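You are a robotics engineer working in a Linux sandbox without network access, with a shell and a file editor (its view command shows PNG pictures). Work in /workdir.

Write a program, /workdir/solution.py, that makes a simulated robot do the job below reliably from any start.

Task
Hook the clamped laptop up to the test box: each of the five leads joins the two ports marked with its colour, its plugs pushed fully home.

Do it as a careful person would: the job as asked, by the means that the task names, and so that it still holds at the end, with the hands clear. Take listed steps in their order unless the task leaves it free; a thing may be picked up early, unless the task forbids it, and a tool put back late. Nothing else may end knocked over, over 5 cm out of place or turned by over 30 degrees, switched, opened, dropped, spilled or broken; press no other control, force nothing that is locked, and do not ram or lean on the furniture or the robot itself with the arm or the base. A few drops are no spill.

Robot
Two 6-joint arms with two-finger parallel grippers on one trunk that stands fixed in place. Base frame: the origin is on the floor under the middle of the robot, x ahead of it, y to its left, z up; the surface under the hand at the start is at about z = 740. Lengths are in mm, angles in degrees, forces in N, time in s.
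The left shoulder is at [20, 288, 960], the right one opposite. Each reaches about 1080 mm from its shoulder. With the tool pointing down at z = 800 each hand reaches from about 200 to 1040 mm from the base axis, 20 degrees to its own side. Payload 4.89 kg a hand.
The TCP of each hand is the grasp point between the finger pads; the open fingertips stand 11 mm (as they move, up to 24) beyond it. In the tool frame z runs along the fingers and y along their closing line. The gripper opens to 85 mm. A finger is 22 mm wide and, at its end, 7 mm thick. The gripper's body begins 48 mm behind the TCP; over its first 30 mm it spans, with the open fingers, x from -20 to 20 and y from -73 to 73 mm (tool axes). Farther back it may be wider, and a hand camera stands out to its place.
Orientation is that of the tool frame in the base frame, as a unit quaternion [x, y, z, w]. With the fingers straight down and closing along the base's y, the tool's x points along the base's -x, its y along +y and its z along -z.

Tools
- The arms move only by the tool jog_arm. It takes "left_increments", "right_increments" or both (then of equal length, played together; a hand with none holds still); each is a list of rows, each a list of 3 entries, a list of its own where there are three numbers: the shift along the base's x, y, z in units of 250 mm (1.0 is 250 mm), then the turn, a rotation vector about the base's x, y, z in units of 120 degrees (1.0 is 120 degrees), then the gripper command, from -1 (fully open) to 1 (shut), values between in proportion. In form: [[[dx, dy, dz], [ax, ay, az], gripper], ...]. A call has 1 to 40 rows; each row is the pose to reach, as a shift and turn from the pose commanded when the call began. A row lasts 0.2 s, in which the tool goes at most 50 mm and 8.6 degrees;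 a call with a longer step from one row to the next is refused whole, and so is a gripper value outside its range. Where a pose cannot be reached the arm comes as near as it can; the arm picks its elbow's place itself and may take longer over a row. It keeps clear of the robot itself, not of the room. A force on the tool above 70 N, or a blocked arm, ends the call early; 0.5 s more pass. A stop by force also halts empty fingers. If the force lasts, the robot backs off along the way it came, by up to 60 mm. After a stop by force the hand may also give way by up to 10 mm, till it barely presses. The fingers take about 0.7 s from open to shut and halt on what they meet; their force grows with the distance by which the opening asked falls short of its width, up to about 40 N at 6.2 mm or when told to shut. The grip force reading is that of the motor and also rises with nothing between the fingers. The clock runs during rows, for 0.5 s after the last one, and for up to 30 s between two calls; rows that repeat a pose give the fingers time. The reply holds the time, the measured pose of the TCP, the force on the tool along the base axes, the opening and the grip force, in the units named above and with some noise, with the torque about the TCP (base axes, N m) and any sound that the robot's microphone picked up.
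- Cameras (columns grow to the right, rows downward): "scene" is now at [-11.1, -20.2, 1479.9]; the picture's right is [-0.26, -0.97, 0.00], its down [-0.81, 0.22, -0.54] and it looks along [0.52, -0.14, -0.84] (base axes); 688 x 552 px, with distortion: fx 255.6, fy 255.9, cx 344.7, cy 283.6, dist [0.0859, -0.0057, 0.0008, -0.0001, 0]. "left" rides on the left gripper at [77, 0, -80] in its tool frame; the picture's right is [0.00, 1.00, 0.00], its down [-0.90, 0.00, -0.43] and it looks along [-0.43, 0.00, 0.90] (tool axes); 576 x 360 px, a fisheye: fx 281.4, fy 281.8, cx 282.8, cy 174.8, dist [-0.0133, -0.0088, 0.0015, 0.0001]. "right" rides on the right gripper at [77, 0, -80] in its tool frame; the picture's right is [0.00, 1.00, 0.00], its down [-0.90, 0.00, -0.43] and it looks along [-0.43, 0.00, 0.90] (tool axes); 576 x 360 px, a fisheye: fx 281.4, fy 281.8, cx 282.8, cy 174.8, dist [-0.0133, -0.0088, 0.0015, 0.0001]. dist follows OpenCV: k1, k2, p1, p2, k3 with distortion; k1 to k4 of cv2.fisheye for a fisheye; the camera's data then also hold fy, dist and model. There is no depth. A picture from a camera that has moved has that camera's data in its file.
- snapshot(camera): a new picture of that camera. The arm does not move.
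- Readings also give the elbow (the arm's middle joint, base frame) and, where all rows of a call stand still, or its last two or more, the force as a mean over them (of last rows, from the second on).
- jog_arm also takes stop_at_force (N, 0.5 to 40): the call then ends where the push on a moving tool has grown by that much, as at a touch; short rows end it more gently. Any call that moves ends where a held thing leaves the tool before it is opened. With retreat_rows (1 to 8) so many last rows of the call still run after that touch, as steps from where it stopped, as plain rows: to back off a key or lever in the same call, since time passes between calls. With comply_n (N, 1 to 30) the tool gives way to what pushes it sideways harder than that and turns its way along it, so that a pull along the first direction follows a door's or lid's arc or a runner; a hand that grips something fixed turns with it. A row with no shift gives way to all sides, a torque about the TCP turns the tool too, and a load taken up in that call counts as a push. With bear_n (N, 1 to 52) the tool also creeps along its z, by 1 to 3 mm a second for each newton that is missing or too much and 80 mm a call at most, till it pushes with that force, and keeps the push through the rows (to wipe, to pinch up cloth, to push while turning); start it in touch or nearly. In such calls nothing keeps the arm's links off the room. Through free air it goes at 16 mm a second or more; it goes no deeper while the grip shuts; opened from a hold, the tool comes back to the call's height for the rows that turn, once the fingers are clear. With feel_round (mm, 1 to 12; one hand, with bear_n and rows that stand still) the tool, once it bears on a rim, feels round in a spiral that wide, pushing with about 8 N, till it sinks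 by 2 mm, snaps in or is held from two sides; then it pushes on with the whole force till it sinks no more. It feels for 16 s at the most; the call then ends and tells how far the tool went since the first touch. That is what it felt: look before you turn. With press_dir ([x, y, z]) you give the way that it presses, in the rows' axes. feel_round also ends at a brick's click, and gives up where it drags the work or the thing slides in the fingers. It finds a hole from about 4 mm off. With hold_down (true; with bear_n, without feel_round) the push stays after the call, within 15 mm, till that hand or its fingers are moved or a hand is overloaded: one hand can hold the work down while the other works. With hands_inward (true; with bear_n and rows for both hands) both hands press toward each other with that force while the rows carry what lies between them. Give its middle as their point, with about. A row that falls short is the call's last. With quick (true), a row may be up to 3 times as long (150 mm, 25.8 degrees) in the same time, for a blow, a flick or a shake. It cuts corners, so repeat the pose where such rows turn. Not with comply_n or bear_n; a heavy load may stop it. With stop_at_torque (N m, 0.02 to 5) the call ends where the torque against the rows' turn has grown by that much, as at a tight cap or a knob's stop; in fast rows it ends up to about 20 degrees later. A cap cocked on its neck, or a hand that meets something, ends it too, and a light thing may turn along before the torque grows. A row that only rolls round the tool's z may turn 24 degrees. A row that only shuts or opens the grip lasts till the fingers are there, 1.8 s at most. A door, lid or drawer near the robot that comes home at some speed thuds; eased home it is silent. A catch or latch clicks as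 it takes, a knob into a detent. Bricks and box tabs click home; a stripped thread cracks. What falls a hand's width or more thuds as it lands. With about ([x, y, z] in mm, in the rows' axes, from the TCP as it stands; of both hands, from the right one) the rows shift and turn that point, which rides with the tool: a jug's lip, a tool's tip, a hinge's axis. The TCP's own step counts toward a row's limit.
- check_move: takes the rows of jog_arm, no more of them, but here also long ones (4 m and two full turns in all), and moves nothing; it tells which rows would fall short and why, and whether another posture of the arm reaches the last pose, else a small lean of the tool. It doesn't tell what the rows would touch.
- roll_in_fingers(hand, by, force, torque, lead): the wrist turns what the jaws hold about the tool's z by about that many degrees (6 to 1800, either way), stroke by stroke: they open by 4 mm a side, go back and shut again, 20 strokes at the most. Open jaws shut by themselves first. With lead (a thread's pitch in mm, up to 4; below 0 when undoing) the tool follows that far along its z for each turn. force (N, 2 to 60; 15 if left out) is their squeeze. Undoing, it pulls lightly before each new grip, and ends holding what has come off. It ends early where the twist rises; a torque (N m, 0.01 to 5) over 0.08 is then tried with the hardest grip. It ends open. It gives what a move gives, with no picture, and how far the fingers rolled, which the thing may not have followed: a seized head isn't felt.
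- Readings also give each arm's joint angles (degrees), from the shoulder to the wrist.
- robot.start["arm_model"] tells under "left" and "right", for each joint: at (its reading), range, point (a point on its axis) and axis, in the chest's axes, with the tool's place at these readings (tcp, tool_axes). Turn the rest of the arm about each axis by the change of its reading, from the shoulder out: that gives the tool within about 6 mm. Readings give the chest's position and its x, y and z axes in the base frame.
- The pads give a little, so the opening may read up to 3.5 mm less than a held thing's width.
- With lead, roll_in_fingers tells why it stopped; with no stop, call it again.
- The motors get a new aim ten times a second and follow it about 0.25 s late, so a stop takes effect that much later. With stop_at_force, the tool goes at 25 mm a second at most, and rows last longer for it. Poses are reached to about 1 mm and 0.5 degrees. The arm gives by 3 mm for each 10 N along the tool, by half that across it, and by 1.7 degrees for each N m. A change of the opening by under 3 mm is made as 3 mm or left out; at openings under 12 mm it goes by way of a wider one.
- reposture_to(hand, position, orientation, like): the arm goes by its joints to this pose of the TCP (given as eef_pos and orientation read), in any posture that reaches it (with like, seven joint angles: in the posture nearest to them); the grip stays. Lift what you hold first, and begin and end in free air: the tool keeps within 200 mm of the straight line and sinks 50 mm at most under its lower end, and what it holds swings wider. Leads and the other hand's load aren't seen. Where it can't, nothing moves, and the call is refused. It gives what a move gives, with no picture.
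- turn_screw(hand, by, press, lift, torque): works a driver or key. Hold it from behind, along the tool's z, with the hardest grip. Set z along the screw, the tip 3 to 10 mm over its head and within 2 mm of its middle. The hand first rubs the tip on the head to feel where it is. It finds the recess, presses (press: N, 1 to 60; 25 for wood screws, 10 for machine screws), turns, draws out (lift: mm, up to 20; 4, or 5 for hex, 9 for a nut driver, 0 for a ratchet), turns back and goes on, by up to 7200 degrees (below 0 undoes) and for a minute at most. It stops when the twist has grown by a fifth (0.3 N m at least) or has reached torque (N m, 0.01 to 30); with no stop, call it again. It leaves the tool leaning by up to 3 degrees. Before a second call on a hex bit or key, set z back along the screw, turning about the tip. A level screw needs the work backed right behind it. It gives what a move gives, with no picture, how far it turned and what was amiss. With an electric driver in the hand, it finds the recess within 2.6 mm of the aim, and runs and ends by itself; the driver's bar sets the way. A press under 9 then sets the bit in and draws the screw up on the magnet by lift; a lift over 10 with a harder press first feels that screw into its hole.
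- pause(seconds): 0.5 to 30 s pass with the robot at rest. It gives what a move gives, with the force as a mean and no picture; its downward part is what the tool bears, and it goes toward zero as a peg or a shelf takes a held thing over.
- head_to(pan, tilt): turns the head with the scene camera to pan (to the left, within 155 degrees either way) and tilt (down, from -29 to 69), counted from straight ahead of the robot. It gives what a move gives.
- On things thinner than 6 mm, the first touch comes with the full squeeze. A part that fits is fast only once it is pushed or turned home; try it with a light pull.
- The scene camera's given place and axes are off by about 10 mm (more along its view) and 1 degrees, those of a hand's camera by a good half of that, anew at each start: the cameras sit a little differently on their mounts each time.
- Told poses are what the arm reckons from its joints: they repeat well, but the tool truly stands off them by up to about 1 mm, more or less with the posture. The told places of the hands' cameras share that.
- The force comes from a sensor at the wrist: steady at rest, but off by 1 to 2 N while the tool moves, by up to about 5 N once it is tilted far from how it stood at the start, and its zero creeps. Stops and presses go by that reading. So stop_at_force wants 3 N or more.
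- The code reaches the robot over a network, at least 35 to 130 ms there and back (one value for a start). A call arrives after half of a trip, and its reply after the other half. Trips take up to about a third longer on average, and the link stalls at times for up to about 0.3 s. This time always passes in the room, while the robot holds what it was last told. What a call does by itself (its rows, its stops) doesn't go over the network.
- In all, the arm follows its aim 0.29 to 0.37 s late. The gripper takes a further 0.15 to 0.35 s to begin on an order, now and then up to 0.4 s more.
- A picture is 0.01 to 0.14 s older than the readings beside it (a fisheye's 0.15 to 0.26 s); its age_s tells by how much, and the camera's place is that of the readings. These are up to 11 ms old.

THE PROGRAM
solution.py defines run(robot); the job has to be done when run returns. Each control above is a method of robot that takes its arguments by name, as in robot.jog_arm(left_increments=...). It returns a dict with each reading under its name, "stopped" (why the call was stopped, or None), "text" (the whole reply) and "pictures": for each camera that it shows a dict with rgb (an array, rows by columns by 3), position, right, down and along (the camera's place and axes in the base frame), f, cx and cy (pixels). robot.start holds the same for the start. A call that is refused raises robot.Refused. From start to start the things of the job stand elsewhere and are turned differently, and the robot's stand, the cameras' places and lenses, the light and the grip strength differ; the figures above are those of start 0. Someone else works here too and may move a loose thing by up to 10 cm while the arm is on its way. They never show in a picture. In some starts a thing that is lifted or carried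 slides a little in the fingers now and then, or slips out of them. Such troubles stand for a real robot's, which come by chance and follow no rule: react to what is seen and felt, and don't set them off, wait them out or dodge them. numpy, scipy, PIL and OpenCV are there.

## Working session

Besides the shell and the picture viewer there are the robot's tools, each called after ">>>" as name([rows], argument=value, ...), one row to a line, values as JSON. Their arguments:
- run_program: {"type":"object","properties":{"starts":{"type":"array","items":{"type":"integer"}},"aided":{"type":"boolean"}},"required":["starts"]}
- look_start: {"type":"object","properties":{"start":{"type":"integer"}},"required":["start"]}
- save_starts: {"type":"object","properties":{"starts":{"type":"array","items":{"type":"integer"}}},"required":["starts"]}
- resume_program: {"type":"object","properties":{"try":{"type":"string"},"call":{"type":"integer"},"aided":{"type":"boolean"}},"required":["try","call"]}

Start 0 reads:
time_s: 0.0
left_eef_pos: [544.1, 134.0, 1079.5]
left_orientation: [0.0, 1.0, 0.0, 0.0]
left_force: [0.0, 0.0, 0.0]
left_moment: [0.0, 0.0, 0.0]
left_opening: 85.1
left_gripper_force: 0.1
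left_joint angles: [16.8, 8.0, 0.0, 90.7, 98.7, 90.0, 16.8]
left_elbow: [114.0, 396.1, 1381.0]
right_eef_pos: [652.0, -319.8, 1089.3]
right_orientation: [-0.001, 1.0, 0.0, 0.0]
right_force: [0.0, 0.0, 0.0]
right_moment: [0.0, 0.0, 0.0]
right_opening: 85.1
right_gripper_force: 0.0
right_joint angles: [-3.3, 13.0, 0.0, 83.3, 96.3, 90.0, -3.4]
right_elbow: [156.0, -418.1, 1374.1]
chest position: [-0.0, 0.0, 960.2]
chest axes: [[1.0, 0.0004, 0.0], [-0.0004, 1.0, 0.0], [0.0, 0.0, 1.0]]
head pan, tilt: [-15.1, 57.4]
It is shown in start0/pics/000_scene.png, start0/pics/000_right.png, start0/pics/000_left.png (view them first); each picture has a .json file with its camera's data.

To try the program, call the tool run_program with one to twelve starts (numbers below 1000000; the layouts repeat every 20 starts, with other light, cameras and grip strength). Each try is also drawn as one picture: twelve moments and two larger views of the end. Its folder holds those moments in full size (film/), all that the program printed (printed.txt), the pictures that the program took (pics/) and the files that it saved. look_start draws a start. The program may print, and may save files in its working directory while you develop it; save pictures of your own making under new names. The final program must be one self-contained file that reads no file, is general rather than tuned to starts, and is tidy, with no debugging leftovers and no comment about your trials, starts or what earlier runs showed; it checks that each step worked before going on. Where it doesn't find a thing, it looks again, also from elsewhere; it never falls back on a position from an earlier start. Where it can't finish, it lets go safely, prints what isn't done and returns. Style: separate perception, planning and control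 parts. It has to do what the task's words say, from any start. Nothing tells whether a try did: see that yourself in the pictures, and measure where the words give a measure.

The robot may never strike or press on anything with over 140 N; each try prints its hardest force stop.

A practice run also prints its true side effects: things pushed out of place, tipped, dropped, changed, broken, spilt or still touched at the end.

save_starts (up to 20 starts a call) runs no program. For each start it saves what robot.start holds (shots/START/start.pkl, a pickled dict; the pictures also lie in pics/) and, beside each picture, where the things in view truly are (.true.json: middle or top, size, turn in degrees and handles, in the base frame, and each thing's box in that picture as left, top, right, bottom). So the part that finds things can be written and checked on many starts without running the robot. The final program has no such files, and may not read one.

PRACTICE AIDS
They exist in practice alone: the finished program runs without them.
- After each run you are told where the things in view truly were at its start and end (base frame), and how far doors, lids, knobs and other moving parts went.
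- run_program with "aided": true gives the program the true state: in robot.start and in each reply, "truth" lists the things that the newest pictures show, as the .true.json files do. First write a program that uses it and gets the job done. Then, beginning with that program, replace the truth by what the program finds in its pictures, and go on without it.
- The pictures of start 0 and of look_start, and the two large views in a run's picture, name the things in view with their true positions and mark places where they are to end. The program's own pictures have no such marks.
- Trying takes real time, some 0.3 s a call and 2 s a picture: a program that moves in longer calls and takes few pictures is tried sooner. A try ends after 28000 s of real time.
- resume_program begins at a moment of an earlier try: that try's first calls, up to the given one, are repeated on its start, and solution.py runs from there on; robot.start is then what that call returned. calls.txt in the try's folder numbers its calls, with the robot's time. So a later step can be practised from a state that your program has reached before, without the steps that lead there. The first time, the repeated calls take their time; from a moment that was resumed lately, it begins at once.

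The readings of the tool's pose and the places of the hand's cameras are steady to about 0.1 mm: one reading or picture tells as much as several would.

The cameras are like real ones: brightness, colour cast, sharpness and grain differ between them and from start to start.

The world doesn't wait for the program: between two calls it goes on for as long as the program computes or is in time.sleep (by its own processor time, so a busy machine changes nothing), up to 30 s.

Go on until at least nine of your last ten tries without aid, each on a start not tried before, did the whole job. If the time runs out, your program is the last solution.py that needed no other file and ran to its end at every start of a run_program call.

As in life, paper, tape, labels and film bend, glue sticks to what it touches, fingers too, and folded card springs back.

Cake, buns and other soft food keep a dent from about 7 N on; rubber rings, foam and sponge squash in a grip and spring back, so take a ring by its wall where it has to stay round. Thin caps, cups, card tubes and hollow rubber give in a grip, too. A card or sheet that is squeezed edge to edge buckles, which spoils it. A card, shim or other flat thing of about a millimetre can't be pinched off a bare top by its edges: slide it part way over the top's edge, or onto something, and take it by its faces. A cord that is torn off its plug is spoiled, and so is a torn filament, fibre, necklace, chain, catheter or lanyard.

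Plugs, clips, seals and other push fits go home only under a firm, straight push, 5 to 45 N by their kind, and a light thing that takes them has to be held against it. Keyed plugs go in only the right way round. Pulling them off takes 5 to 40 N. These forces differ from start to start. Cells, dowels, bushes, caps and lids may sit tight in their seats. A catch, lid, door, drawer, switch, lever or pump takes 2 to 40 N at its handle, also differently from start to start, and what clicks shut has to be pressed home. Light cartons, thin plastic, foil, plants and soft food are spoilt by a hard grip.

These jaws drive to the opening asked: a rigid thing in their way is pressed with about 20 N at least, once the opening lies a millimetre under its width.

```bash
cd /workdir; ls -laR . | head -50; cat start0/pics/*.json; nproc; free -g; python3 -c "import cv2, scipy, numpy; print(cv2.__version__, scipy.__version__, numpy.__version__)"; python3 --version
```

```text
.:
total 16
drwxr-xr-x  4 agent agent 4096 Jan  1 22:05 .
drwxr-xr-x 22 root  root  4096 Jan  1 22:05 ..
drwxr-xr-x  2 agent agent 4096 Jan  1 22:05 pics
drwxr-xr-x  3 agent agent 4096 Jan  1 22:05 start0

./pics:
total 8
drwxr-xr-x 2 agent agent 4096 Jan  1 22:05 .
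drwxr-xr-x 4 agent agent 4096 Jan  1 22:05 ..

./start0:
total 12
drwxr-xr-x 3 agent agent 4096 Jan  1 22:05 .
drwxr-xr-x 4 agent agent 4096 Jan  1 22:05 ..
drwxr-xr-x 2 agent agent 4096 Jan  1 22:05 pics

./start0/pics:
total 1112
drwxr-xr-x 2 agent agent   4096 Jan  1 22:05 .
drwxr-xr-x 3 agent agent   4096 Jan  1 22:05 ..
-rw-r--r-- 1 agent agent    268 Jan  1  1970 000_left.json
-rw-r--r-- 1 agent agent 292295 Jan  1  1970 000_left.png
-rw-r--r-- 1 agent agent    266 Jan  1  1970 000_right.json
-rw-r--r-- 1 agent agent 242859 Jan  1  1970 000_right.png
-rw-r--r-- 1 agent agent    274 Jan  1  1970 000_scene.json
-rw-r--r-- 1 agent agent 573871 Jan  1  1970 000_scene.png
{"position": [468.5, 134.4, 1160.6], "right": [-0.0016, 1.0, 0.0007], "down": [0.903, 0.0011, 0.4297], "along": [0.4297, 0.0014, -0.903], "f": 281.4, "cx": 282.8, "cy": 174.8, "fy": 281.8, "dist": [-0.0133, -0.0088, 0.0015, 0.0001], "model": "fisheye", "age_s": 0.193}{"position": [574.9, -319.1, 1169.2], "right": [-0.003, 1.0, 0.0007], "down": [0.9028, 0.0025, 0.43], "along": [0.43, 0.0019, -0.9028], "f": 281.4, "cx": 282.8, "cy": 174.8, "fy": 281.8, "dist": [-0.0133, -0.0088, 0.0015, 0.0001], "model": "fisheye", "age_s": 0.206}{"position": [-11.1, -20.2, 1479.9], "right": [-0.2601, -0.9656, 0.0], "down": [-0.8136, 0.2192, -0.5386], "along": [0.52, -0.1401, -0.8426], "f": 255.6, "cx": 344.7, "cy": 283.6, "fy": 255.9, "dist": [0.0859, -0.0057, 0.0008, -0.0001, 0], "model": "radial", "age_s": 0.114}2
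               total        used        free      shared  buff/cache   available
Mem:               3           0           3           0           0           3
Swap:              0           0           0
4.12.0 1.16.1 2.3.5
Python 3.13.15
```

View /workdir/start0/pics/000_scene.png

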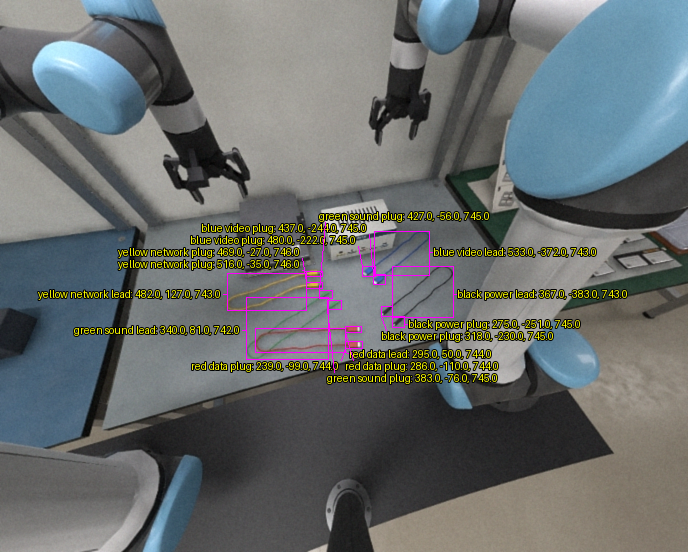

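View /workdir/start0/pics/000_right.png

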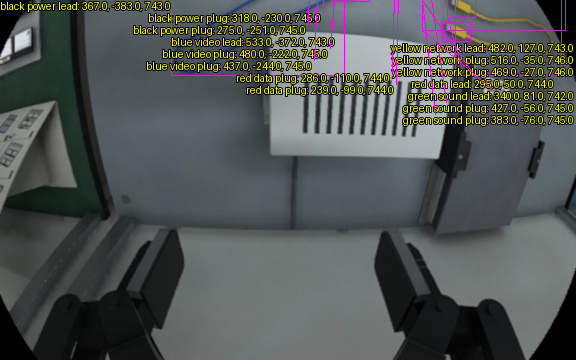

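View /workdir/start0/pics/000_left.png

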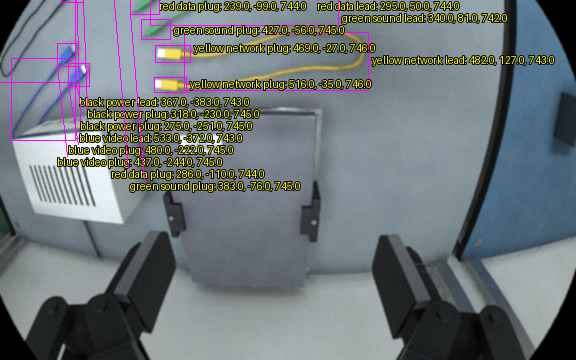

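>>> save_starts(starts=[0,1,2,3,4,5,6,7,8,9,10,11,12,13,14,15,16,17,18,19])

```text
shots/0: start.pkl, pics/000_scene.true.json, pics/000_right.true.json, pics/000_left.true.json
shots/1: start.pkl, pics/000_scene.true.json, pics/000_right.true.json, pics/000_left.true.json
shots/2: start.pkl, pics/000_scene.true.json, pics/000_right.true.json, pics/000_left.true.json
shots/3: start.pkl, pics/000_scene.true.json, pics/000_right.true.json, pics/000_left.true.json
shots/4: start.pkl, pics/000_scene.true.json, pics/000_right.true.json, pics/000_left.true.json
shots/5: start.pkl, pics/000_scene.true.json, pics/000_right.true.json, pics/000_left.true.json
shots/6: start.pkl, pics/000_scene.true.json, pics/000_right.true.json, pics/000_left.true.json
shots/7: start.pkl, pics/000_scene.true.json, pics/000_right.true.json, pics/000_left.true.json
shots/8: start.pkl, pics/000_scene.true.json, pics/000_right.true.json, pics/000_left.true.json
shots/9: start.pkl, pics/000_scene.true.json, pics/000_right.true.json, pics/000_left.true.json
shots/10: start.pkl, pics/000_scene.true.json, pics/000_right.true.json, pics/000_left.true.json
shots/11: start.pkl, pics/000_scene.true.json, pics/000_right.true.json, pics/000_left.true.json
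shots/12: start.pkl, pics/000_scene.true.json, pics/000_right.true.json, pics/000_left.true.json
shots/13: start.pkl, pics/000_scene.true.json, pics/000_right.true.json, pics/000_left.true.json
shots/14: start.pkl, pics/000_scene.true.json, pics/000_right.true.json, pics/000_left.true.json
shots/15: start.pkl, pics/000_scene.true.json, pics/000_right.true.json, pics/000_left.true.json
shots/16: start.pkl, pics/000_scene.true.json, pics/000_right.true.json, pics/000_left.true.json
shots/17: start.pkl, pics/000_scene.true.json, pics/000_right.true.json, pics/000_left.true.json
shots/18: start.pkl, pics/000_scene.true.json, pics/000_right.true.json, pics/000_left.true.json
shots/19: start.pkl, pics/000_scene.true.json, pics/000_right.true.json, pics/000_left.true.json
```

>>> look_start(start=1)

```text
time_s: 0.0
left_eef_pos: [646.6, 391.7, 1045.5]
left_orientation: [0.0, 1.0, 0.0, 0.0]
left_force: [0.0, 0.0, 0.0]
left_moment: [0.0, 0.0, 0.0]
left_opening: 85.1
left_gripper_force: 0.1
left_joint angles: [-10.4, 12.2, 0.0, 90.7, 102.9, 90.0, -10.4]
left_elbow: [149.8, 429.1, 1375.1]
right_eef_pos: [544.7, -131.4, 1130.3]
right_orientation: [0.0, 1.0, 0.0, 0.0]
right_force: [0.0, 0.0, 0.0]
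right_moment: [0.0, 0.0, 0.0]
right_opening: 85.1
right_gripper_force: 0.0
right_joint angles: [17.0, 7.6, 0.0, 83.7, 91.3, 90.0, 17.0]
right_elbow: [112.2, -397.0, 1381.0]
chest position: [0.1, 0.1, 960.1]
chest axes: [[1.0, 0.0, 0.0], [0.0, 1.0, 0.0], [0.0, 0.0, 1.0]]
head pan, tilt: [15.3, 55.8]
pictures: runs/002_start1/pics/000_scene.png, runs/002_start1/pics/000_right.png, runs/002_start1/pics/000_left.png
```

```bash
cd /workdir; ls . shots shots/0 shots/0/pics runs/*; cat shots/0/pics/000_scene.true.json; echo; python3 -c "
import pickle
d=pickle.load(open('shots/0/start.pkl','rb'))
for k,v in d.items():
    if k=='pictures':
        for c,p in v.items(): print(c,{a:(b if a!='rgb' else b.shape) for a,b in p.items()})
    else: print(k,repr(v))
"
```

```text
.:
pics
runs
shots
start0

runs/002_start1:
pics

shots:
0
1
10
11
12
13
14
15
16
17
18
19
2
3
4
5
6
7
8
9

shots/0:
pics
start.pkl

shots/0/pics:
000_left.json
000_left.png
000_left.true.json
000_right.json
000_right.png
000_right.true.json
000_scene.json
000_scene.png
000_scene.true.json
{"time_s": 0.0, "things": [{"name": "black power lead", "centre": [367.0, -383.0, 743.0], "corners": [[285.0, -272.0, 745.0], [402.0, -495.0, 742.0], [436.0, -474.0, 742.0], [329.0, -250.0, 745.0]], "top_z": 746.0, "box": [392, 266, 453, 317]}, {"name": "black power plug", "centre": [318.0, -230.0, 745.0], "size": [11.0, 11.0, 50.0], "yaw": 26.0, "tilt": 90, "foot_top_z": [740.0, 751.0], "box": [381, 306, 392, 316]}, {"name": "black power plug", "centre": [275.0, -251.0, 745.0], "size": [11.0, 11.0, 50.0], "yaw": 26.0, "tilt": 90, "foot_top_z": [740.0, 751.0], "box": [392, 316, 404, 327]}, {"name": "yellow network lead", "centre": [482.0, 127.0, 743.0], "corners": [[449.0, 243.0, 742.0], [472.0, -4.0, 746.0], [520.0, -11.0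, 746.0], [481.0, 250.0, 742.0]], "top_z": 747.0, "box": [227, 273, 306, 310]}, {"name": "yellow network plug", "centre": [516.0, -35.0, 746.0], "size": [15.0, 13.0, 51.0], "yaw": 171.0, "tilt": 90, "foot_top_z": [740.0, 753.0], "box": [306, 271, 322, 276]}, {"name": "yellow network plug", "centre": [469.0, -27.0, 746.0], "size": [15.0, 13.0, 51.0], "yaw": 171.0, "tilt": 90, "foot_top_z": [740.0, 753.0], "box": [306, 282, 322, 288]}, {"name": "blue video lead", "centre": [533.0, -372.0, 743.0], "corners": [[448.0, -264.0, 745.0], [578.0, -487.0, 742.0], [606.0, -468.0, 742.0], [490.0, -241.0, 745.0]], "top_z": 746.0, "box": [374, 231, 429, 275]}, {"name": "blue video plug", "centre": [480.0, -222.0, 745.0], "size": [20.0, 11.0, 49.0], "yaw": 28.0, "tilt": 90, "foot_top_z": [740.0, 751.0], "box": [362, 266, 375, 276]}, {"name": "blue video plug", "centre": [437.0, -244.0, 745.0], "size": [20.0, 11.0, 49.0], "yaw": 28.0, "tilt": 90, "foot_top_z": [740.0, 751.0], "box": [373, 274, 385, 284]}, {"name": "red data lead", "centre": [295.0, 50.0, 744.0], "corners": [[245.0, -77.0, 744.0], [292.0, -88.0, 744.0], [333.0, 161.0, 745.0], [296.0, 168.0, 746.0]], "top_z": 746.0, "box": [255, 328, 345, 352]}, {"name": "red data plug", "centre": [286.0, -110.0, 744.0], "size": [16.0, 9.0, 49.0], "yaw": 165.0, "tilt": 90, "foot_top_z": [740.0, 749.0], "box": [345, 326, 361, 332]}, {"name": "red data plug", "centre": [239.0, -99.0, 744.0], "size": [16.0, 9.0, 49.0], "yaw": 166.0, "tilt": 90, "foot_top_z": [740.0, 749.0], "box": [345, 341, 362, 348]}, {"name": "green sound lead", "centre": [340.0, 81.0, 742.0], "corners": [[274.0, 182.0, 742.0], [373.0, -54.0, 745.0], [417.0, -35.0, 745.0], [309.0, 198.0, 742.0]], "top_z": 745.0, "box": [246, 297, 328, 359]}, {"name": "green sound plug", "centre":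 [427.0, -56.0, 745.0], "size": [10.0, 10.0, 52.0], "yaw": -156.0, "tilt": 90, "foot_top_z": [740.0, 750.0], "box": [319, 290, 332, 298]}, {"name": "green sound plug", "centre": [383.0, -76.0, 745.0], "size": [10.0, 10.0, 52.0], "yaw": -156.0, "tilt": 90, "foot_top_z": [740.0, 750.0], "box": [327, 300, 341, 309]}]}
stopped None
text 'time_s: 0.0\nleft_eef_pos: [544.1, 134.0, 1079.5]\nleft_orientation: [0.0, 1.0, 0.0, 0.0]\nleft_force: [0.0, 0.0, 0.0]\nleft_moment: [0.0, 0.0, 0.0]\nleft_opening: 85.1\nleft_gripper_force: 0.1\nleft_joint angles: [16.8, 8.0, 0.0, 90.7, 98.7, 90.0, 16.8]\nleft_elbow: [114.0, 396.1, 1381.0]\nright_eef_pos: [652.0, -319.8, 1089.3]\nright_orientation: [-0.001, 1.0, 0.0, 0.0]\nright_force: [0.0, 0.0, 0.0]\nright_moment: [0.0, 0.0, 0.0]\nright_opening: 85.1\nright_gripper_force: 0.0\nright_joint angles: [-3.3, 13.0, 0.0, 83.3, 96.3, 90.0, -3.4]\nright_elbow: [156.0, -418.1, 1374.1]\nchest position: [-0.0, 0.0, 960.2]\nchest axes: [[1.0, 0.0004, 0.0], [-0.0004, 1.0, 0.0], [0.0, 0.0, 1.0]]\nhead pan, tilt: [-15.1, 57.4]'
time_s 0.0
left_eef_pos [544.1, 134.0, 1079.5]
left_orientation [0.0, 1.0, 0.0, 0.0]
left_force [0.0, 0.0, 0.0]
left_moment [0.0, 0.0, 0.0]
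left_opening 85.1
left_gripper_force 0.1
left_joint angles [16.8, 8.0, 0.0, 90.7, 98.7, 90.0, 16.8]
left_elbow [114.0, 396.1, 1381.0]
right_eef_pos [652.0, -319.8, 1089.3]
right_orientation [-0.001, 1.0, 0.0, 0.0]
right_force [0.0, 0.0, 0.0]
right_moment [0.0, 0.0, 0.0]
right_opening 85.1
right_gripper_force 0.0
right_joint angles [-3.3, 13.0, 0.0, 83.3, 96.3, 90.0, -3.4]
right_elbow [156.0, -418.1, 1374.1]
chest position [-0.0, 0.0, 960.2]
chest axes [[1.0, 0.0004, 0.0], [-0.0004, 1.0, 0.0], [0.0, 0.0, 1.0]]
head pan, tilt [-15.1, 57.4]
scene {'position': array([ -11.1,  -20.2, 1479.9]), 'right': array([-0.2601, -0.9656,  0.    ]), 'down': array([-0.8136,  0.2192, -0.5386]), 'along': array([ 0.52  , -0.1401, -0.8426]), 'f': 255.6, 'cx': 344.7, 'cy': 283.6, 'fy': 255.9, 'dist': array([ 0.0859, -0.0057,  0.0008, -0.0001,  0.    ]), 'model': 'radial', 'age_s': 0.114, 'rgb': (552, 688, 3)}
right {'position': array([ 574.9, -319.1, 1169.2]), 'right': array([-3.e-03,  1.e+00,  7.e-04]), 'down': array([0.9028, 0.0025, 0.43  ]), 'along': array([ 0.43  ,  0.0019, -0.9028]), 'f': 281.4, 'cx': 282.8, 'cy': 174.8, 'fy': 281.8, 'dist': array([-0.0133, -0.0088,  0.0015,  0.0001]), 'model': 'fisheye', 'age_s': 0.206, 'rgb': (360, 576, 3)}
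left {'position': array([ 468.5,  134.4, 1160.6]), 'right': array([-1.6e-03,  1.0e+00,  7.0e-04]), 'down': array([0.903 , 0.0011, 0.4297]), 'along': array([ 0.4297,  0.0014, -0.903 ]), 'f': 281.4, 'cx': 282.8, 'cy': 174.8, 'fy': 281.8, 'dist': array([-0.0133, -0.0088,  0.0015,  0.0001]), 'model': 'fisheye', 'age_s': 0.193, 'rgb': (360, 576, 3)}
arm_model {'left': {'at': [16.8, 7.98, 0.0, 90.72, 98.66, 90.01, 16.8], 'range': [[-170.0, 170.0], [-95.0, 112.0], [0.0, 0.0], [2.0, 164.0], [-66.0, 273.0], [-170.0, 170.0], [-175.0, 175.0]], 'point': [[60.0, 420.0, 0.0], [20.1, 287.9, 0.0], [20.1, 287.9, 0.0], [114.5, 396.2, 420.9], [485.4, 284.3, 361.6], [448.7, 162.7, 361.6], [544.4, 133.8, 261.5]], 'axis': [[0.0, 0.0, -1.0], [0.289, 0.9573, 0.0], [0.0, 0.0, 0.0], [0.289, 0.9573, 0.0], [-0.289, -0.9573, 0.0], [0.9573, -0.289, -0.0007], [0.0006, -0.0003, 1.0]], 'slides': [False, False, False, False, False, False, False], 'tcp': [544.3, 133.9, 119.5], 'tool_axes': [[-1.0, -0.0001, 0.0006], [-0.0001, 1.0, 0.0003], [-0.0006, 0.0003, -1.0]]}, 'right': {'at': [-3.32, 12.98, 0.0, 83.32, 96.28, 89.99, -3.39], 'range': [[-170.0, 170.0], [-95.0, 112.0], [0.0, 0.0], [2.0, 164.0], [-66.0, 273.0], [-170.0, 170.0], [-175.0, 175.0]], 'point': [[60.0, -420.0, 0.0], [68.0, -282.2, 0.0], [68.0, -282.2, 0.0], [155.7, -418.5, 414.1], [544.7, -441.1, 371.1], [552.0, -314.3, 371.1], [651.9, -320.1, 271.1]], 'axis': [[0.0, 0.0, 1.0], [0.0579, 0.9983, 0.0], [0.0, 0.0, 0.0], [0.0579, 0.9983, 0.0], [-0.0579, -0.9983, 0.0], [-0.9983, 0.0579, 0.0003], [-0.0003, 0.0001, -1.0]], 'slides': [False, False, False, False, False, False, False], 'tcp': [651.8, -320.1, 129.1], 'tool_axes': [[-1.0, -0.0013, 0.0003], [-0.0013, 1.0, 0.0001], [-0.0003, 0.0001, -1.0]]}}
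```

View /workdir/runs/002_start1/pics/000_scene.png

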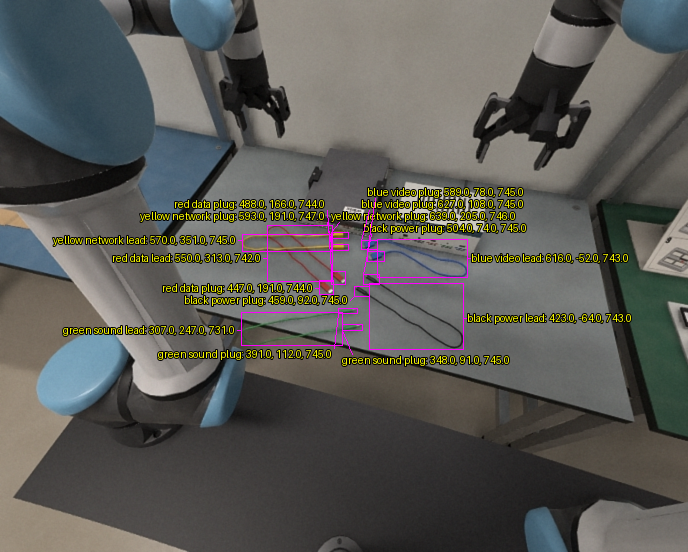

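```bash
cd /workdir; mkdir -p tmp; cat > tmp/m1.py <<'E'
import pickle, json, cv2, numpy as np
def proj(p,P):
    R=np.array([p['right'],p['down'],p['along']]); X=(np.asarray(P,float)-p['position'])@R.T
    K=np.array([[p['f'],0,p['cx']],[0,p['fy'],p['cy']],[0,0,1]])
    return cv2.projectPoints(X.reshape(-1,1,3),np.zeros(3),np.zeros(3),K,np.array(p['dist']))[0].reshape(-1,2)
ims=[]
for s in range(20):
    d=pickle.load(open(f'shots/{s}/start.pkl','rb')); p=d['pictures']['scene']
    xs=np.arange(950,100,-2.);ys=np.arange(650,-650,-2.)
    X,Y=np.meshgrid(xs,ys,indexing='ij')
    uv=proj(p,np.c_[X.ravel(),Y.ravel(),np.full(X.size,742)]).reshape(*X.shape,2).astype('f4')
    im=cv2.remap(p['rgb'][...,::-1].copy(),uv[...,0],uv[...,1],cv2.INTER_CUBIC)
    cv2.putText(im,str(s),(5,20),0,.7,(0,255,255),2)
    ims.append(im)
for k in range(0,20,6):
    a=ims[k:k+6]
    while len(a)<6:a.append(a[0]*0)
    cv2.imwrite(f'tmp/top{k}.png',np.vstack([np.hstack(a[i:i+2]) for i in (0,2,4)]))
E
python3 tmp/m1.py; python3 -c "
import json
for s in range(20):
    t=json.load(open(f'shots/{s}/pics/000_scene.true.json'))['things']
    print(s,' | '.join(f\"{x['name'][:3]} {x['centre'][0]:.0f},{x['centre'][1]:.0f},{x['centre'][2]:.0f} {x['yaw']:.0f}\" for x in t if 'plug' in x['name']), {x['name'] for x in t if 'plug' not in x['name'] and 'lead' not in x['name']})
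"
```

```text
0 bla 318,-230,745 26 | bla 275,-251,745 26 | yel 516,-35,746 171 | yel 469,-27,746 171 | blu 480,-222,745 28 | blu 437,-244,745 28 | red 286,-110,744 165 | red 239,-99,744 166 | gre 427,-56,745 -156 | gre 383,-76,745 -156 set()
1 bla 504,74,745 -22 | bla 459,92,745 -22 | yel 639,205,746 -163 | yel 593,191,747 -163 | blu 627,108,745 38 | blu 589,78,745 38 | red 488,166,744 149 | red 447,191,744 149 | gre 391,112,745 -153 | gre 348,91,745 -154 set()
2 bla 366,-60,745 19 | bla 320,-75,745 19 | yel 485,-50,746 -149 | yel 444,-75,746 -149 | blu 425,-297,745 -17 | blu 379,-283,745 -17 | red 429,60,744 143 | red 390,89,744 143 | gre 335,37,745 160 | gre 289,54,745 160 set()
3 bla 332,71,745 0 | bla 284,70,745 0 | yel 599,97,746 -170 | yel 554,88,746 -169 | blu 480,-49,745 22 | blu 436,-66,745 22 | red 420,116,744 -145 | red 381,88,744 -145 | gre 372,232,745 173 | gre 324,238,745 173 set()
4 bla 365,-129,745 15 | bla 319,-142,745 15 | yel 520,-5,746 157 | yel 476,13,746 157 | blu 547,-231,745 14 | blu 500,-242,745 14 | red 430,-64,744 177 | red 382,-61,744 177 | gre 338,27,745 178 | gre 290,29,745 178 set()
5 bla 324,-161,745 4 | bla 276,-165,745 4 | yel 558,78,746 -150 | yel 517,54,746 -150 | blu 475,-194,745 18 | blu 429,-208,745 18 | red 430,47,744 177 | red 382,49,744 176 | gre 341,-36,745 177 | gre 293,-34,745 177 set()
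6 bla 342,-82,745 38 | bla 304,-111,745 38 | yel 535,-16,746 171 | yel 488,-9,746 171 | blu 365,-258,745 -6 | blu 317,-253,745 -6 | red 464,-95,744 162 | red 418,-80,744 162 | gre 411,87,745 169 | gre 364,97,745 170 set()
7 bla 396,-240,745 -7 | bla 364,-234,745 -6 | yel 600,13,746 149 | yel 559,38,746 149 | blu 578,-155,745 -34 | blu 538,-129,745 -34 | red 380,-114,744 140 | red 343,-83,744 140 | gre 482,-83,745 175 | gre 434,-79,745 176 set()
8 bla 384,-75,745 -16 | bla 338,-61,745 -16 | yel 530,198,746 180 | yel 482,198,746 180 | blu 464,49,745 9 | blu 417,41,745 9 | red 430,158,744 -175 | red 382,154,744 -175 | gre 336,235,745 -165 | gre 290,222,745 -165 set()
9 bla 427,-77,745 -14 | bla 380,-66,745 -14 | yel 600,175,746 -158 | yel 555,157,747 -158 | blu 581,-162,745 -27 | blu 538,-140,745 -27 | red 563,26,744 174 | red 515,31,744 174 | gre 393,70,745 -143 | gre 354,39,745 -142 set()
10 bla 369,-16,745 9 | bla 321,-23,745 9 | yel 544,103,746 -177 | yel 496,100,746 -177 | blu 460,-56,745 2 | blu 412,-57,745 2 | red 547,-7,744 175 | red 499,-3,744 176 | gre 445,57,745 179 | gre 397,58,745 179 set()
11 bla 372,-5,745 4 | bla 324,-8,745 4 | yel 579,-7,746 -163 | yel 533,-21,746 -163 | blu 552,-146,745 10 | blu 505,-154,745 10 | red 461,-21,744 -169 | red 414,-30,744 -169 | gre 365,95,745 -168 | gre 318,86,745 -168 set()
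12 bla 331,-101,745 -18 | bla 285,-86,745 -18 | yel 568,108,746 -166 | yel 521,97,746 -166 | blu 493,-89,745 26 | blu 450,-110,745 26 | red 410,56,744 -164 | red 363,44,744 -160 | gre 359,125,745 -160 | gre 315,100,745 -152 set()
13 bla 352,-207,746 22 | bla 309,-225,745 23 | yel 546,18,746 180 | yel 498,18,746 179 | blu 453,-162,745 -12 | blu 406,-151,745 -12 | red 333,-34,744 168 | red 286,-24,744 168 | gre 450,-11,745 166 | gre 404,0,745 166 set()
14 bla 495,31,745 -10 | bla 447,39,745 -9 | yel 565,120,746 163 | yel 519,135,746 163 | blu 538,-78,745 -23 | blu 492,-63,747 -27 | red 583,8,744 171 | red 535,14,744 171 | gre 404,205,745 -142 | gre 367,174,745 -141 set()
15 bla 393,100,745 7 | bla 345,94,745 7 | yel 556,220,747 -151 | yel 514,196,747 -151 | blu 494,104,745 -1 | blu 446,105,745 -1 | red 439,219,745 147 | red 398,245,744 148 | gre 342,183,745 -168 | gre 295,174,745 -168 set()
16 bla 295,-131,745 12 | bla 248,-141,745 12 | yel 511,76,746 -162 | yel 466,63,746 -169 | blu 505,-143,745 0 | blu 457,-143,745 0 | red 397,26,744 -171 | red 348,15,745 -164 | gre 300,-27,745 157 | gre 256,-8,745 156 set()
17 bla 369,-126,745 -18 | bla 322,-113,745 -3 | yel 580,-55,746 146 | yel 540,-28,746 146 | blu 457,-90,745 -12 | blu 410,-81,745 -12 | red 433,5,744 -169 | red 386,-4,744 -169 | gre 332,81,745 -158 | gre 288,63,745 -158 set()
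18 bla 384,-220,745 35 | bla 346,-249,745 37 | yel 564,21,746 166 | yel 518,32,746 166 | blu 567,-204,745 -14 | blu 521,-192,745 -15 | red 350,-43,744 -173 | red 302,-48,744 -173 | gre 346,25,745 145 | gre 307,53,745 145 set()
19 bla 303,-23,745 -14 | bla 256,-11,745 -14 | yel 525,166,746 163 | yel 480,181,746 163 | blu 539,71,745 10 | blu 492,63,745 10 | red 387,108,744 -160 | red 341,92,744 -161 | gre 261,188,745 -175 | gre 249,183,745 -166 set()
```

View /workdir/tmp/top0.png

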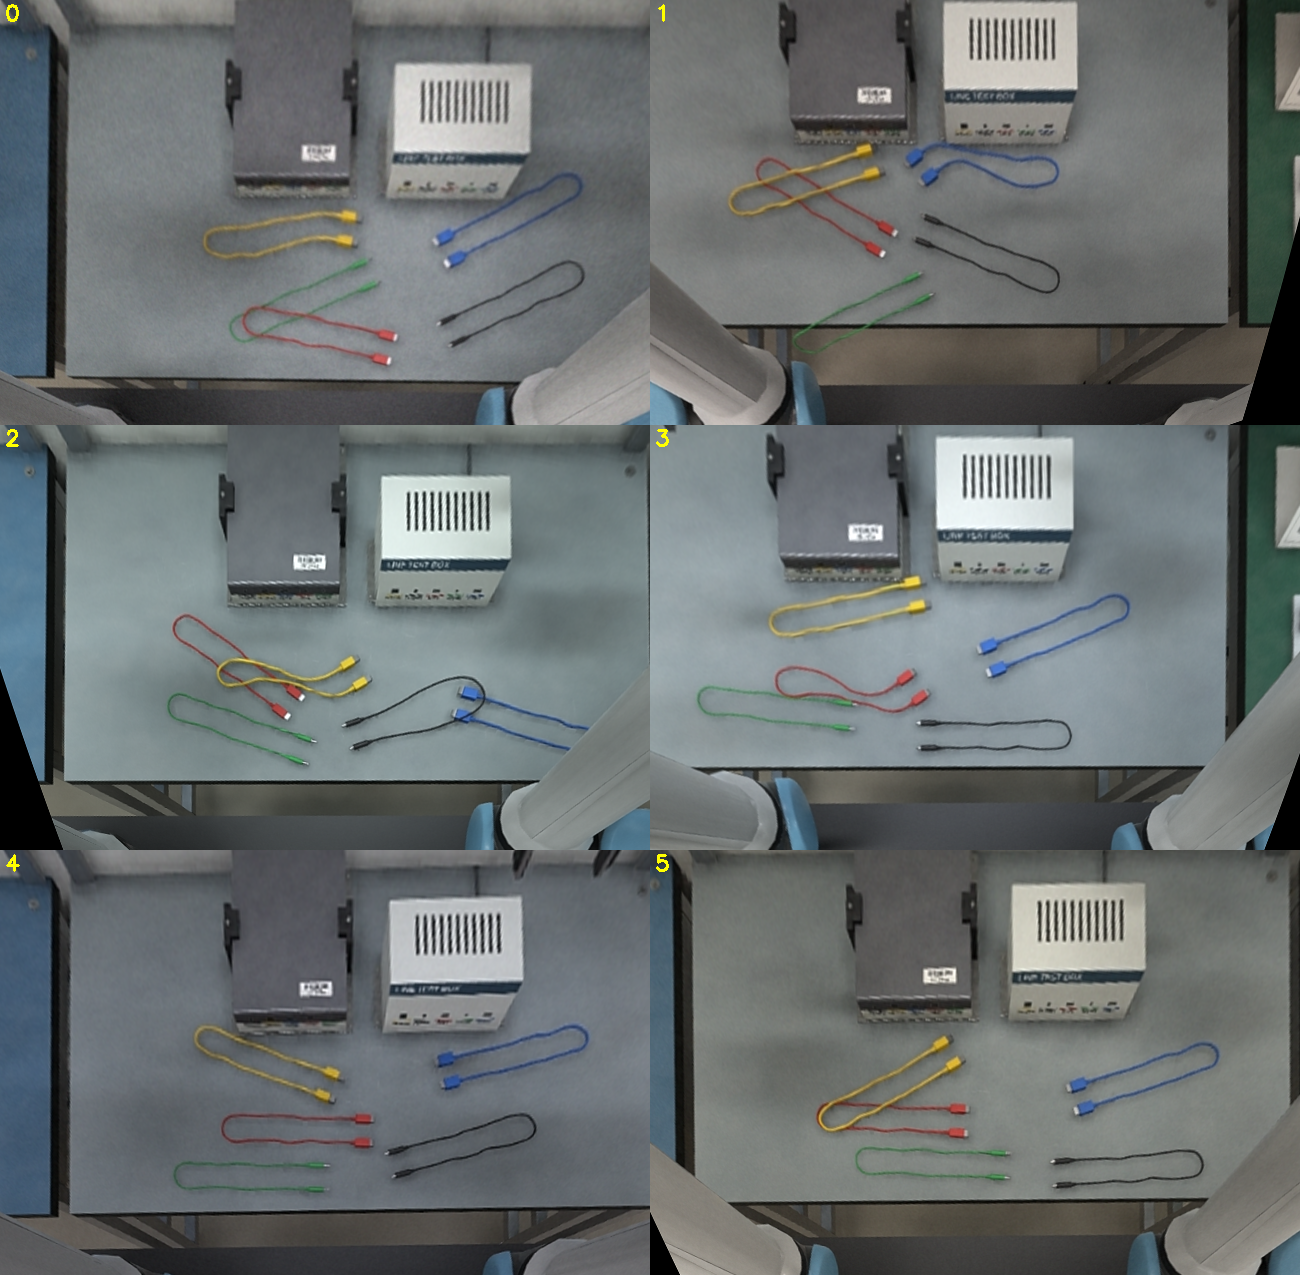

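View /workdir/tmp/top6.png

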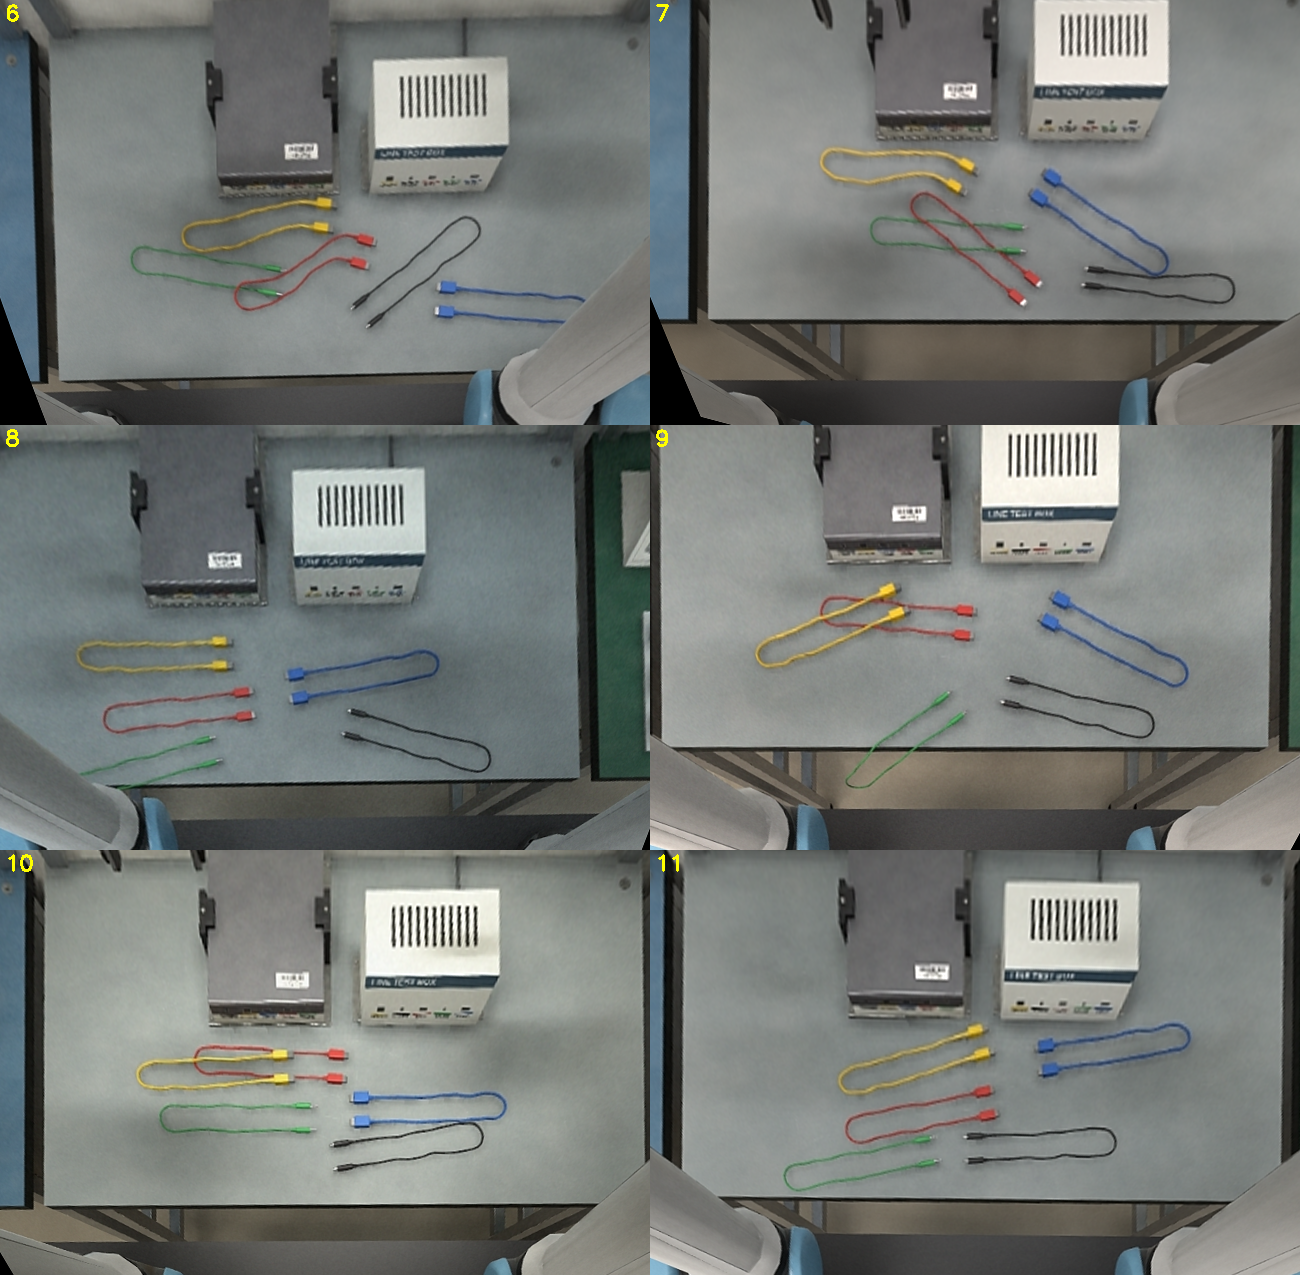

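View /workdir/tmp/top12.png

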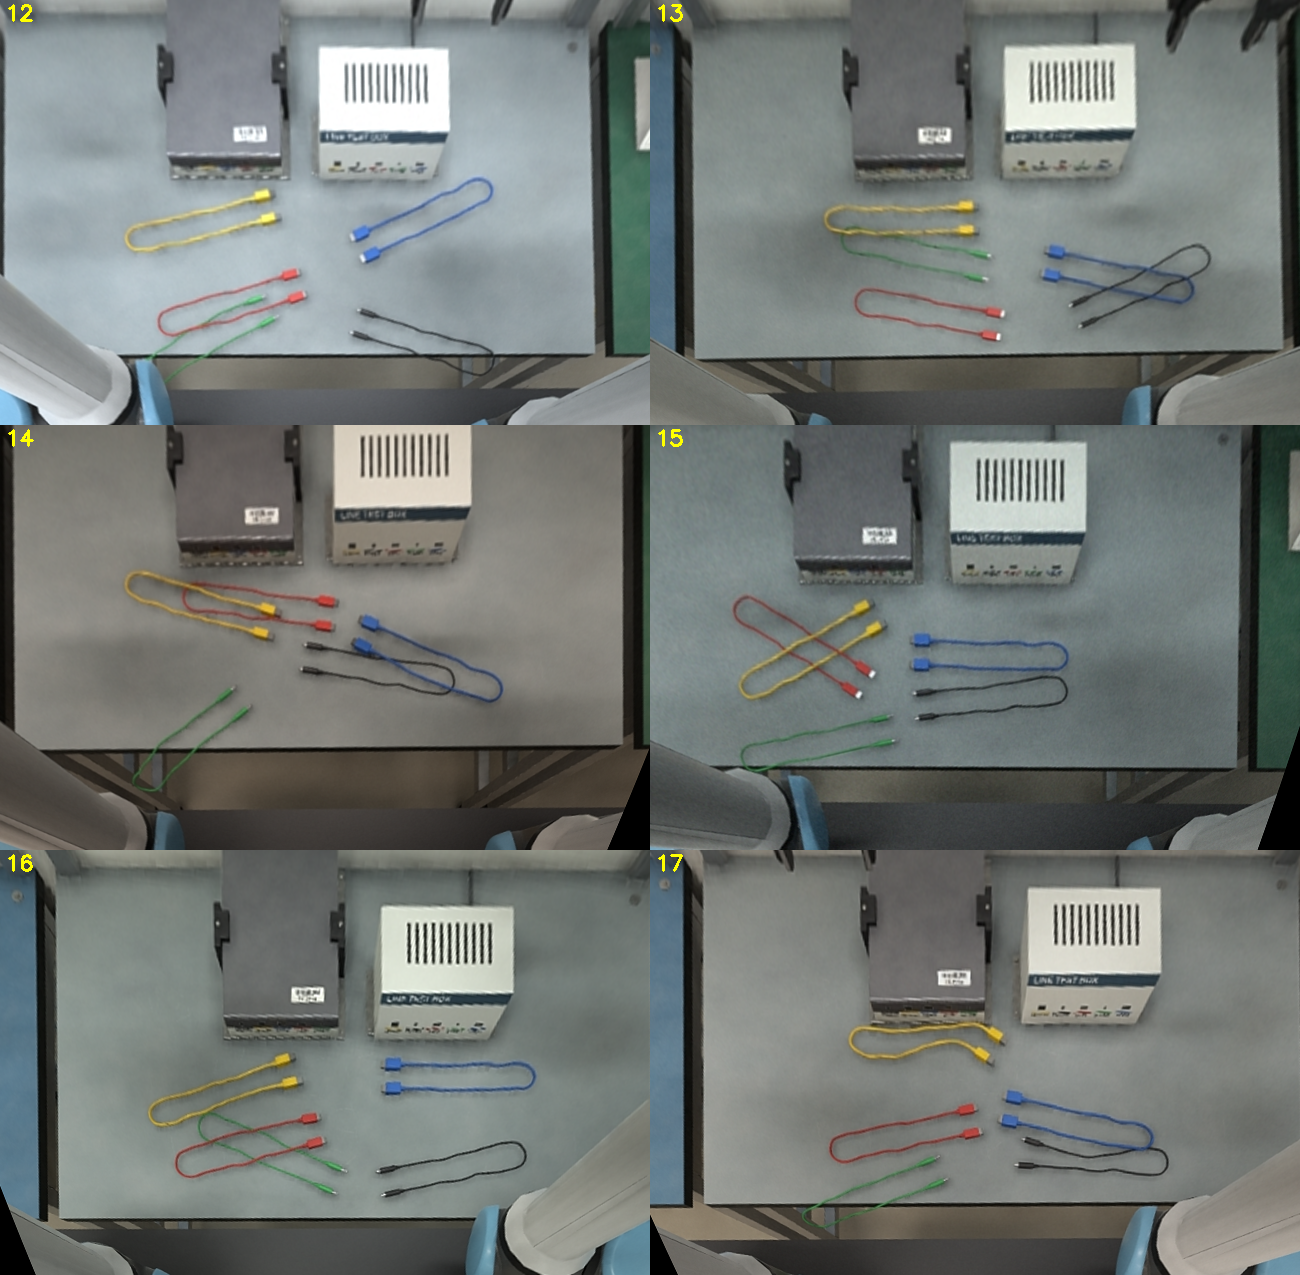

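View /workdir/tmp/top18.png

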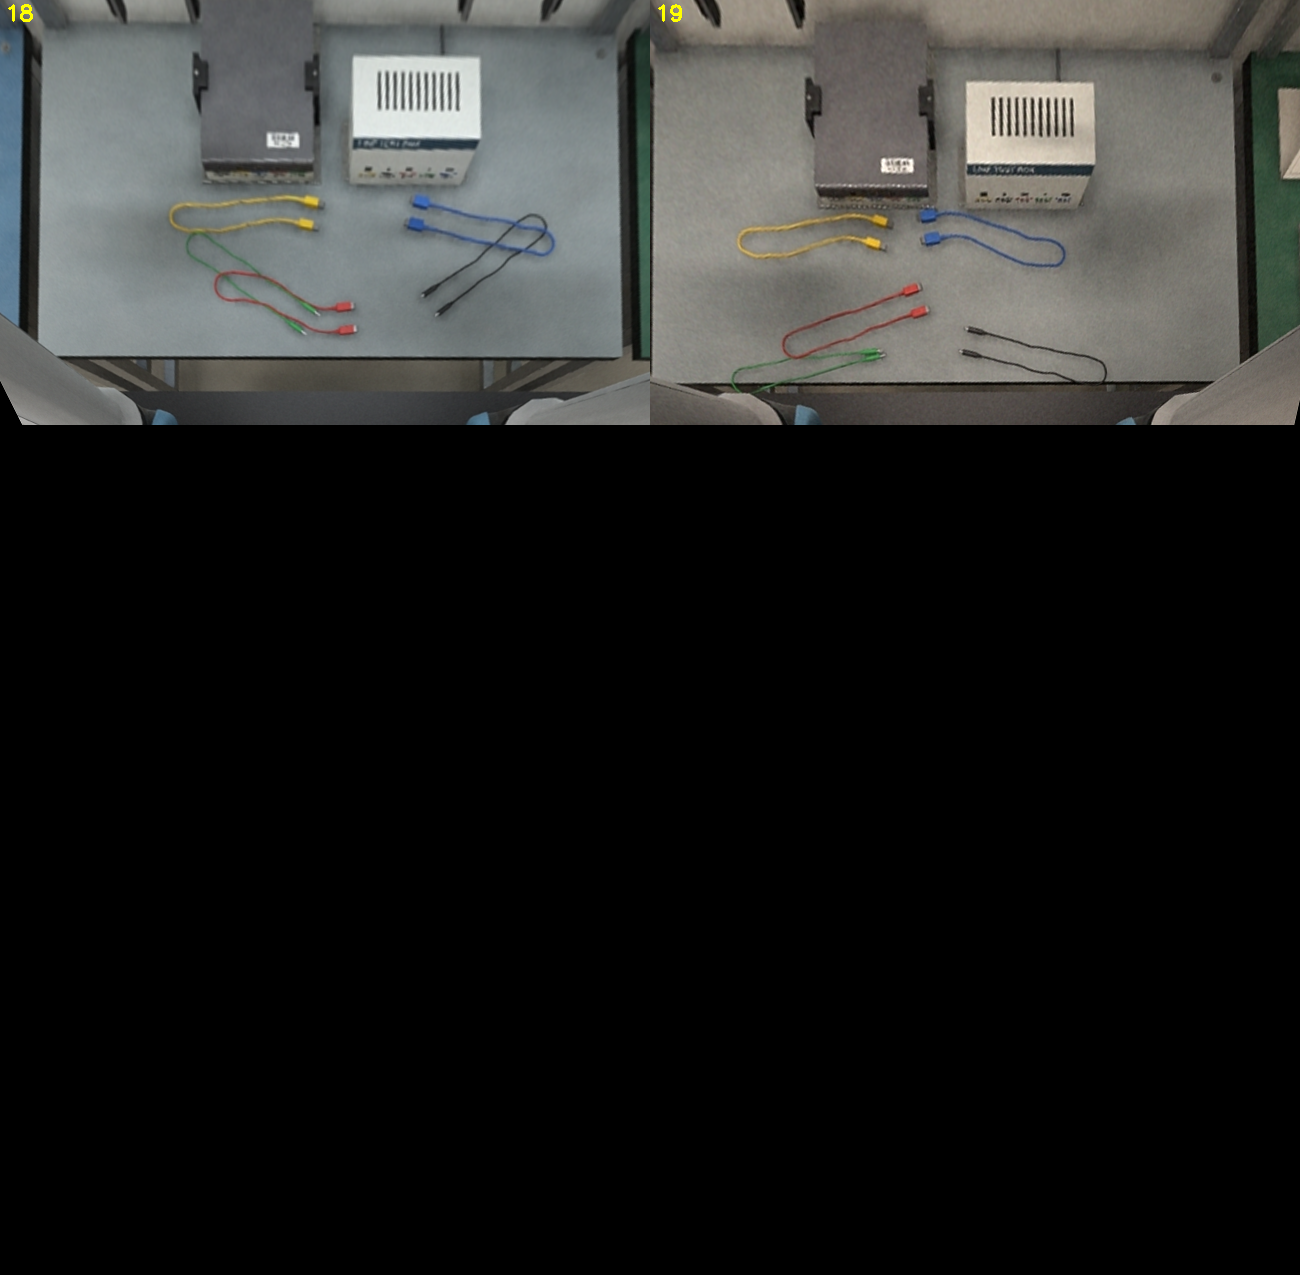

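```bash
cd /workdir; mkdir -p dev; cat > dev/base0.py <<'E'
import numpy as np, pickle, cv2
from scipy.spatial.transform import Rotation as Rot

DOWN = np.diag([-1.0, 1.0, -1.0])
def rz(d): return Rot.from_euler('z', d, degrees=True).as_matrix()
def ry(d): return Rot.from_euler('y', d, degrees=True).as_matrix()
def rx(d): return Rot.from_euler('x', d, degrees=True).as_matrix()
def tool(yaw=0, lean=0): return rz(yaw) @ ry(-lean) @ DOWN
CAM = np.array([77., 0, -80])
class Arm:
    def __init__(s, robot, side):
        s.r, s.side = robot, side
        s.last = robot.start; s.sync(); s.g = 1 - 2*min(85,s.last[side+'_opening'])/85
    def meas(s):
        return np.array(s.last[s.side+'_eef_pos']), Rot.from_quat(s.last[s.side+'_orientation']).as_matrix()
    def sync(s): s.p, s.R = s.meas()
    def go(s, p=None, R=None, g=None, step=35, turn=7, hold=0, **kw):
        p = s.p if p is None else np.array(p, float); R = s.R if R is None else R
        if g is not None: s.g = g
        d = p - s.p; w = Rot.from_matrix(R @ s.R.T).as_rotvec(degrees=True)
        n = int(max(1, np.ceil(np.linalg.norm(d)/step), np.ceil(np.linalg.norm(w)/turn)))
        ts = [i/n for i in range(1, n+1)] + [1]*hold
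        rows = [[list(d*t/250), list(w*t/120), float(s.g)] for t in ts]
        s.last = s.r.jog_arm(**{s.side+'_increments': rows}, **kw)
        s.p, s.R = p, R
        if s.last['stopped']:
            print('stopped', s.last['stopped']); s.sync()
        return s.last
LOG = []
def shot(robot, cam, tag):
    r = robot.snapshot(camera=cam)
    LOG.append((tag, cam, r))
    pickle.dump(LOG, open('log.pkl', 'wb'))
    return r
E
cat dev/base0.py > solution.py; cat >> solution.py <<'E'
def run(robot):
    L, R = Arm(robot,'left'), Arm(robot,'right')
    print(robot.start.get('truth'))
    for A, ys in ((L,(130,65,0)),(R,(-190,-250,-310))):
        r = A.go([480, ys[1], 900], tool(0,20), hold=2); print(r['text'], r.keys(), r['pictures'].keys())
        r = shot(robot, A.side, 'far'); print(r['text'], r.keys())
        for y in ys:
            r = A.go([520, y, 800], tool(0,20), hold=2); print(r['text'])
            shot(robot, A.side, 'near')
        A.go([480, ys[1], 900], tool(0,20))
        A.go([480, ys[1]+(250 if A is L else -150), 1000], tool(0,0))
    for A,p,yaw in ((L,(492,-31),-99),(L,(405,-66),-66),(L,(262,-105),-105),(R,(458,-233),118),(R,(296,-240),116)):
        A.go([p[0],p[1],900], tool(yaw,0))
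        r = A.go([p[0],p[1],775], tool(yaw,0), hold=2); print(r['text'])
        shot(robot, A.side, 'plug')
        A.go([p[0],p[1],900], tool(yaw,0))
        if p[0]==262: A.go([450,300,1000],tool(0,0))
E
```

```text
(no output)
```

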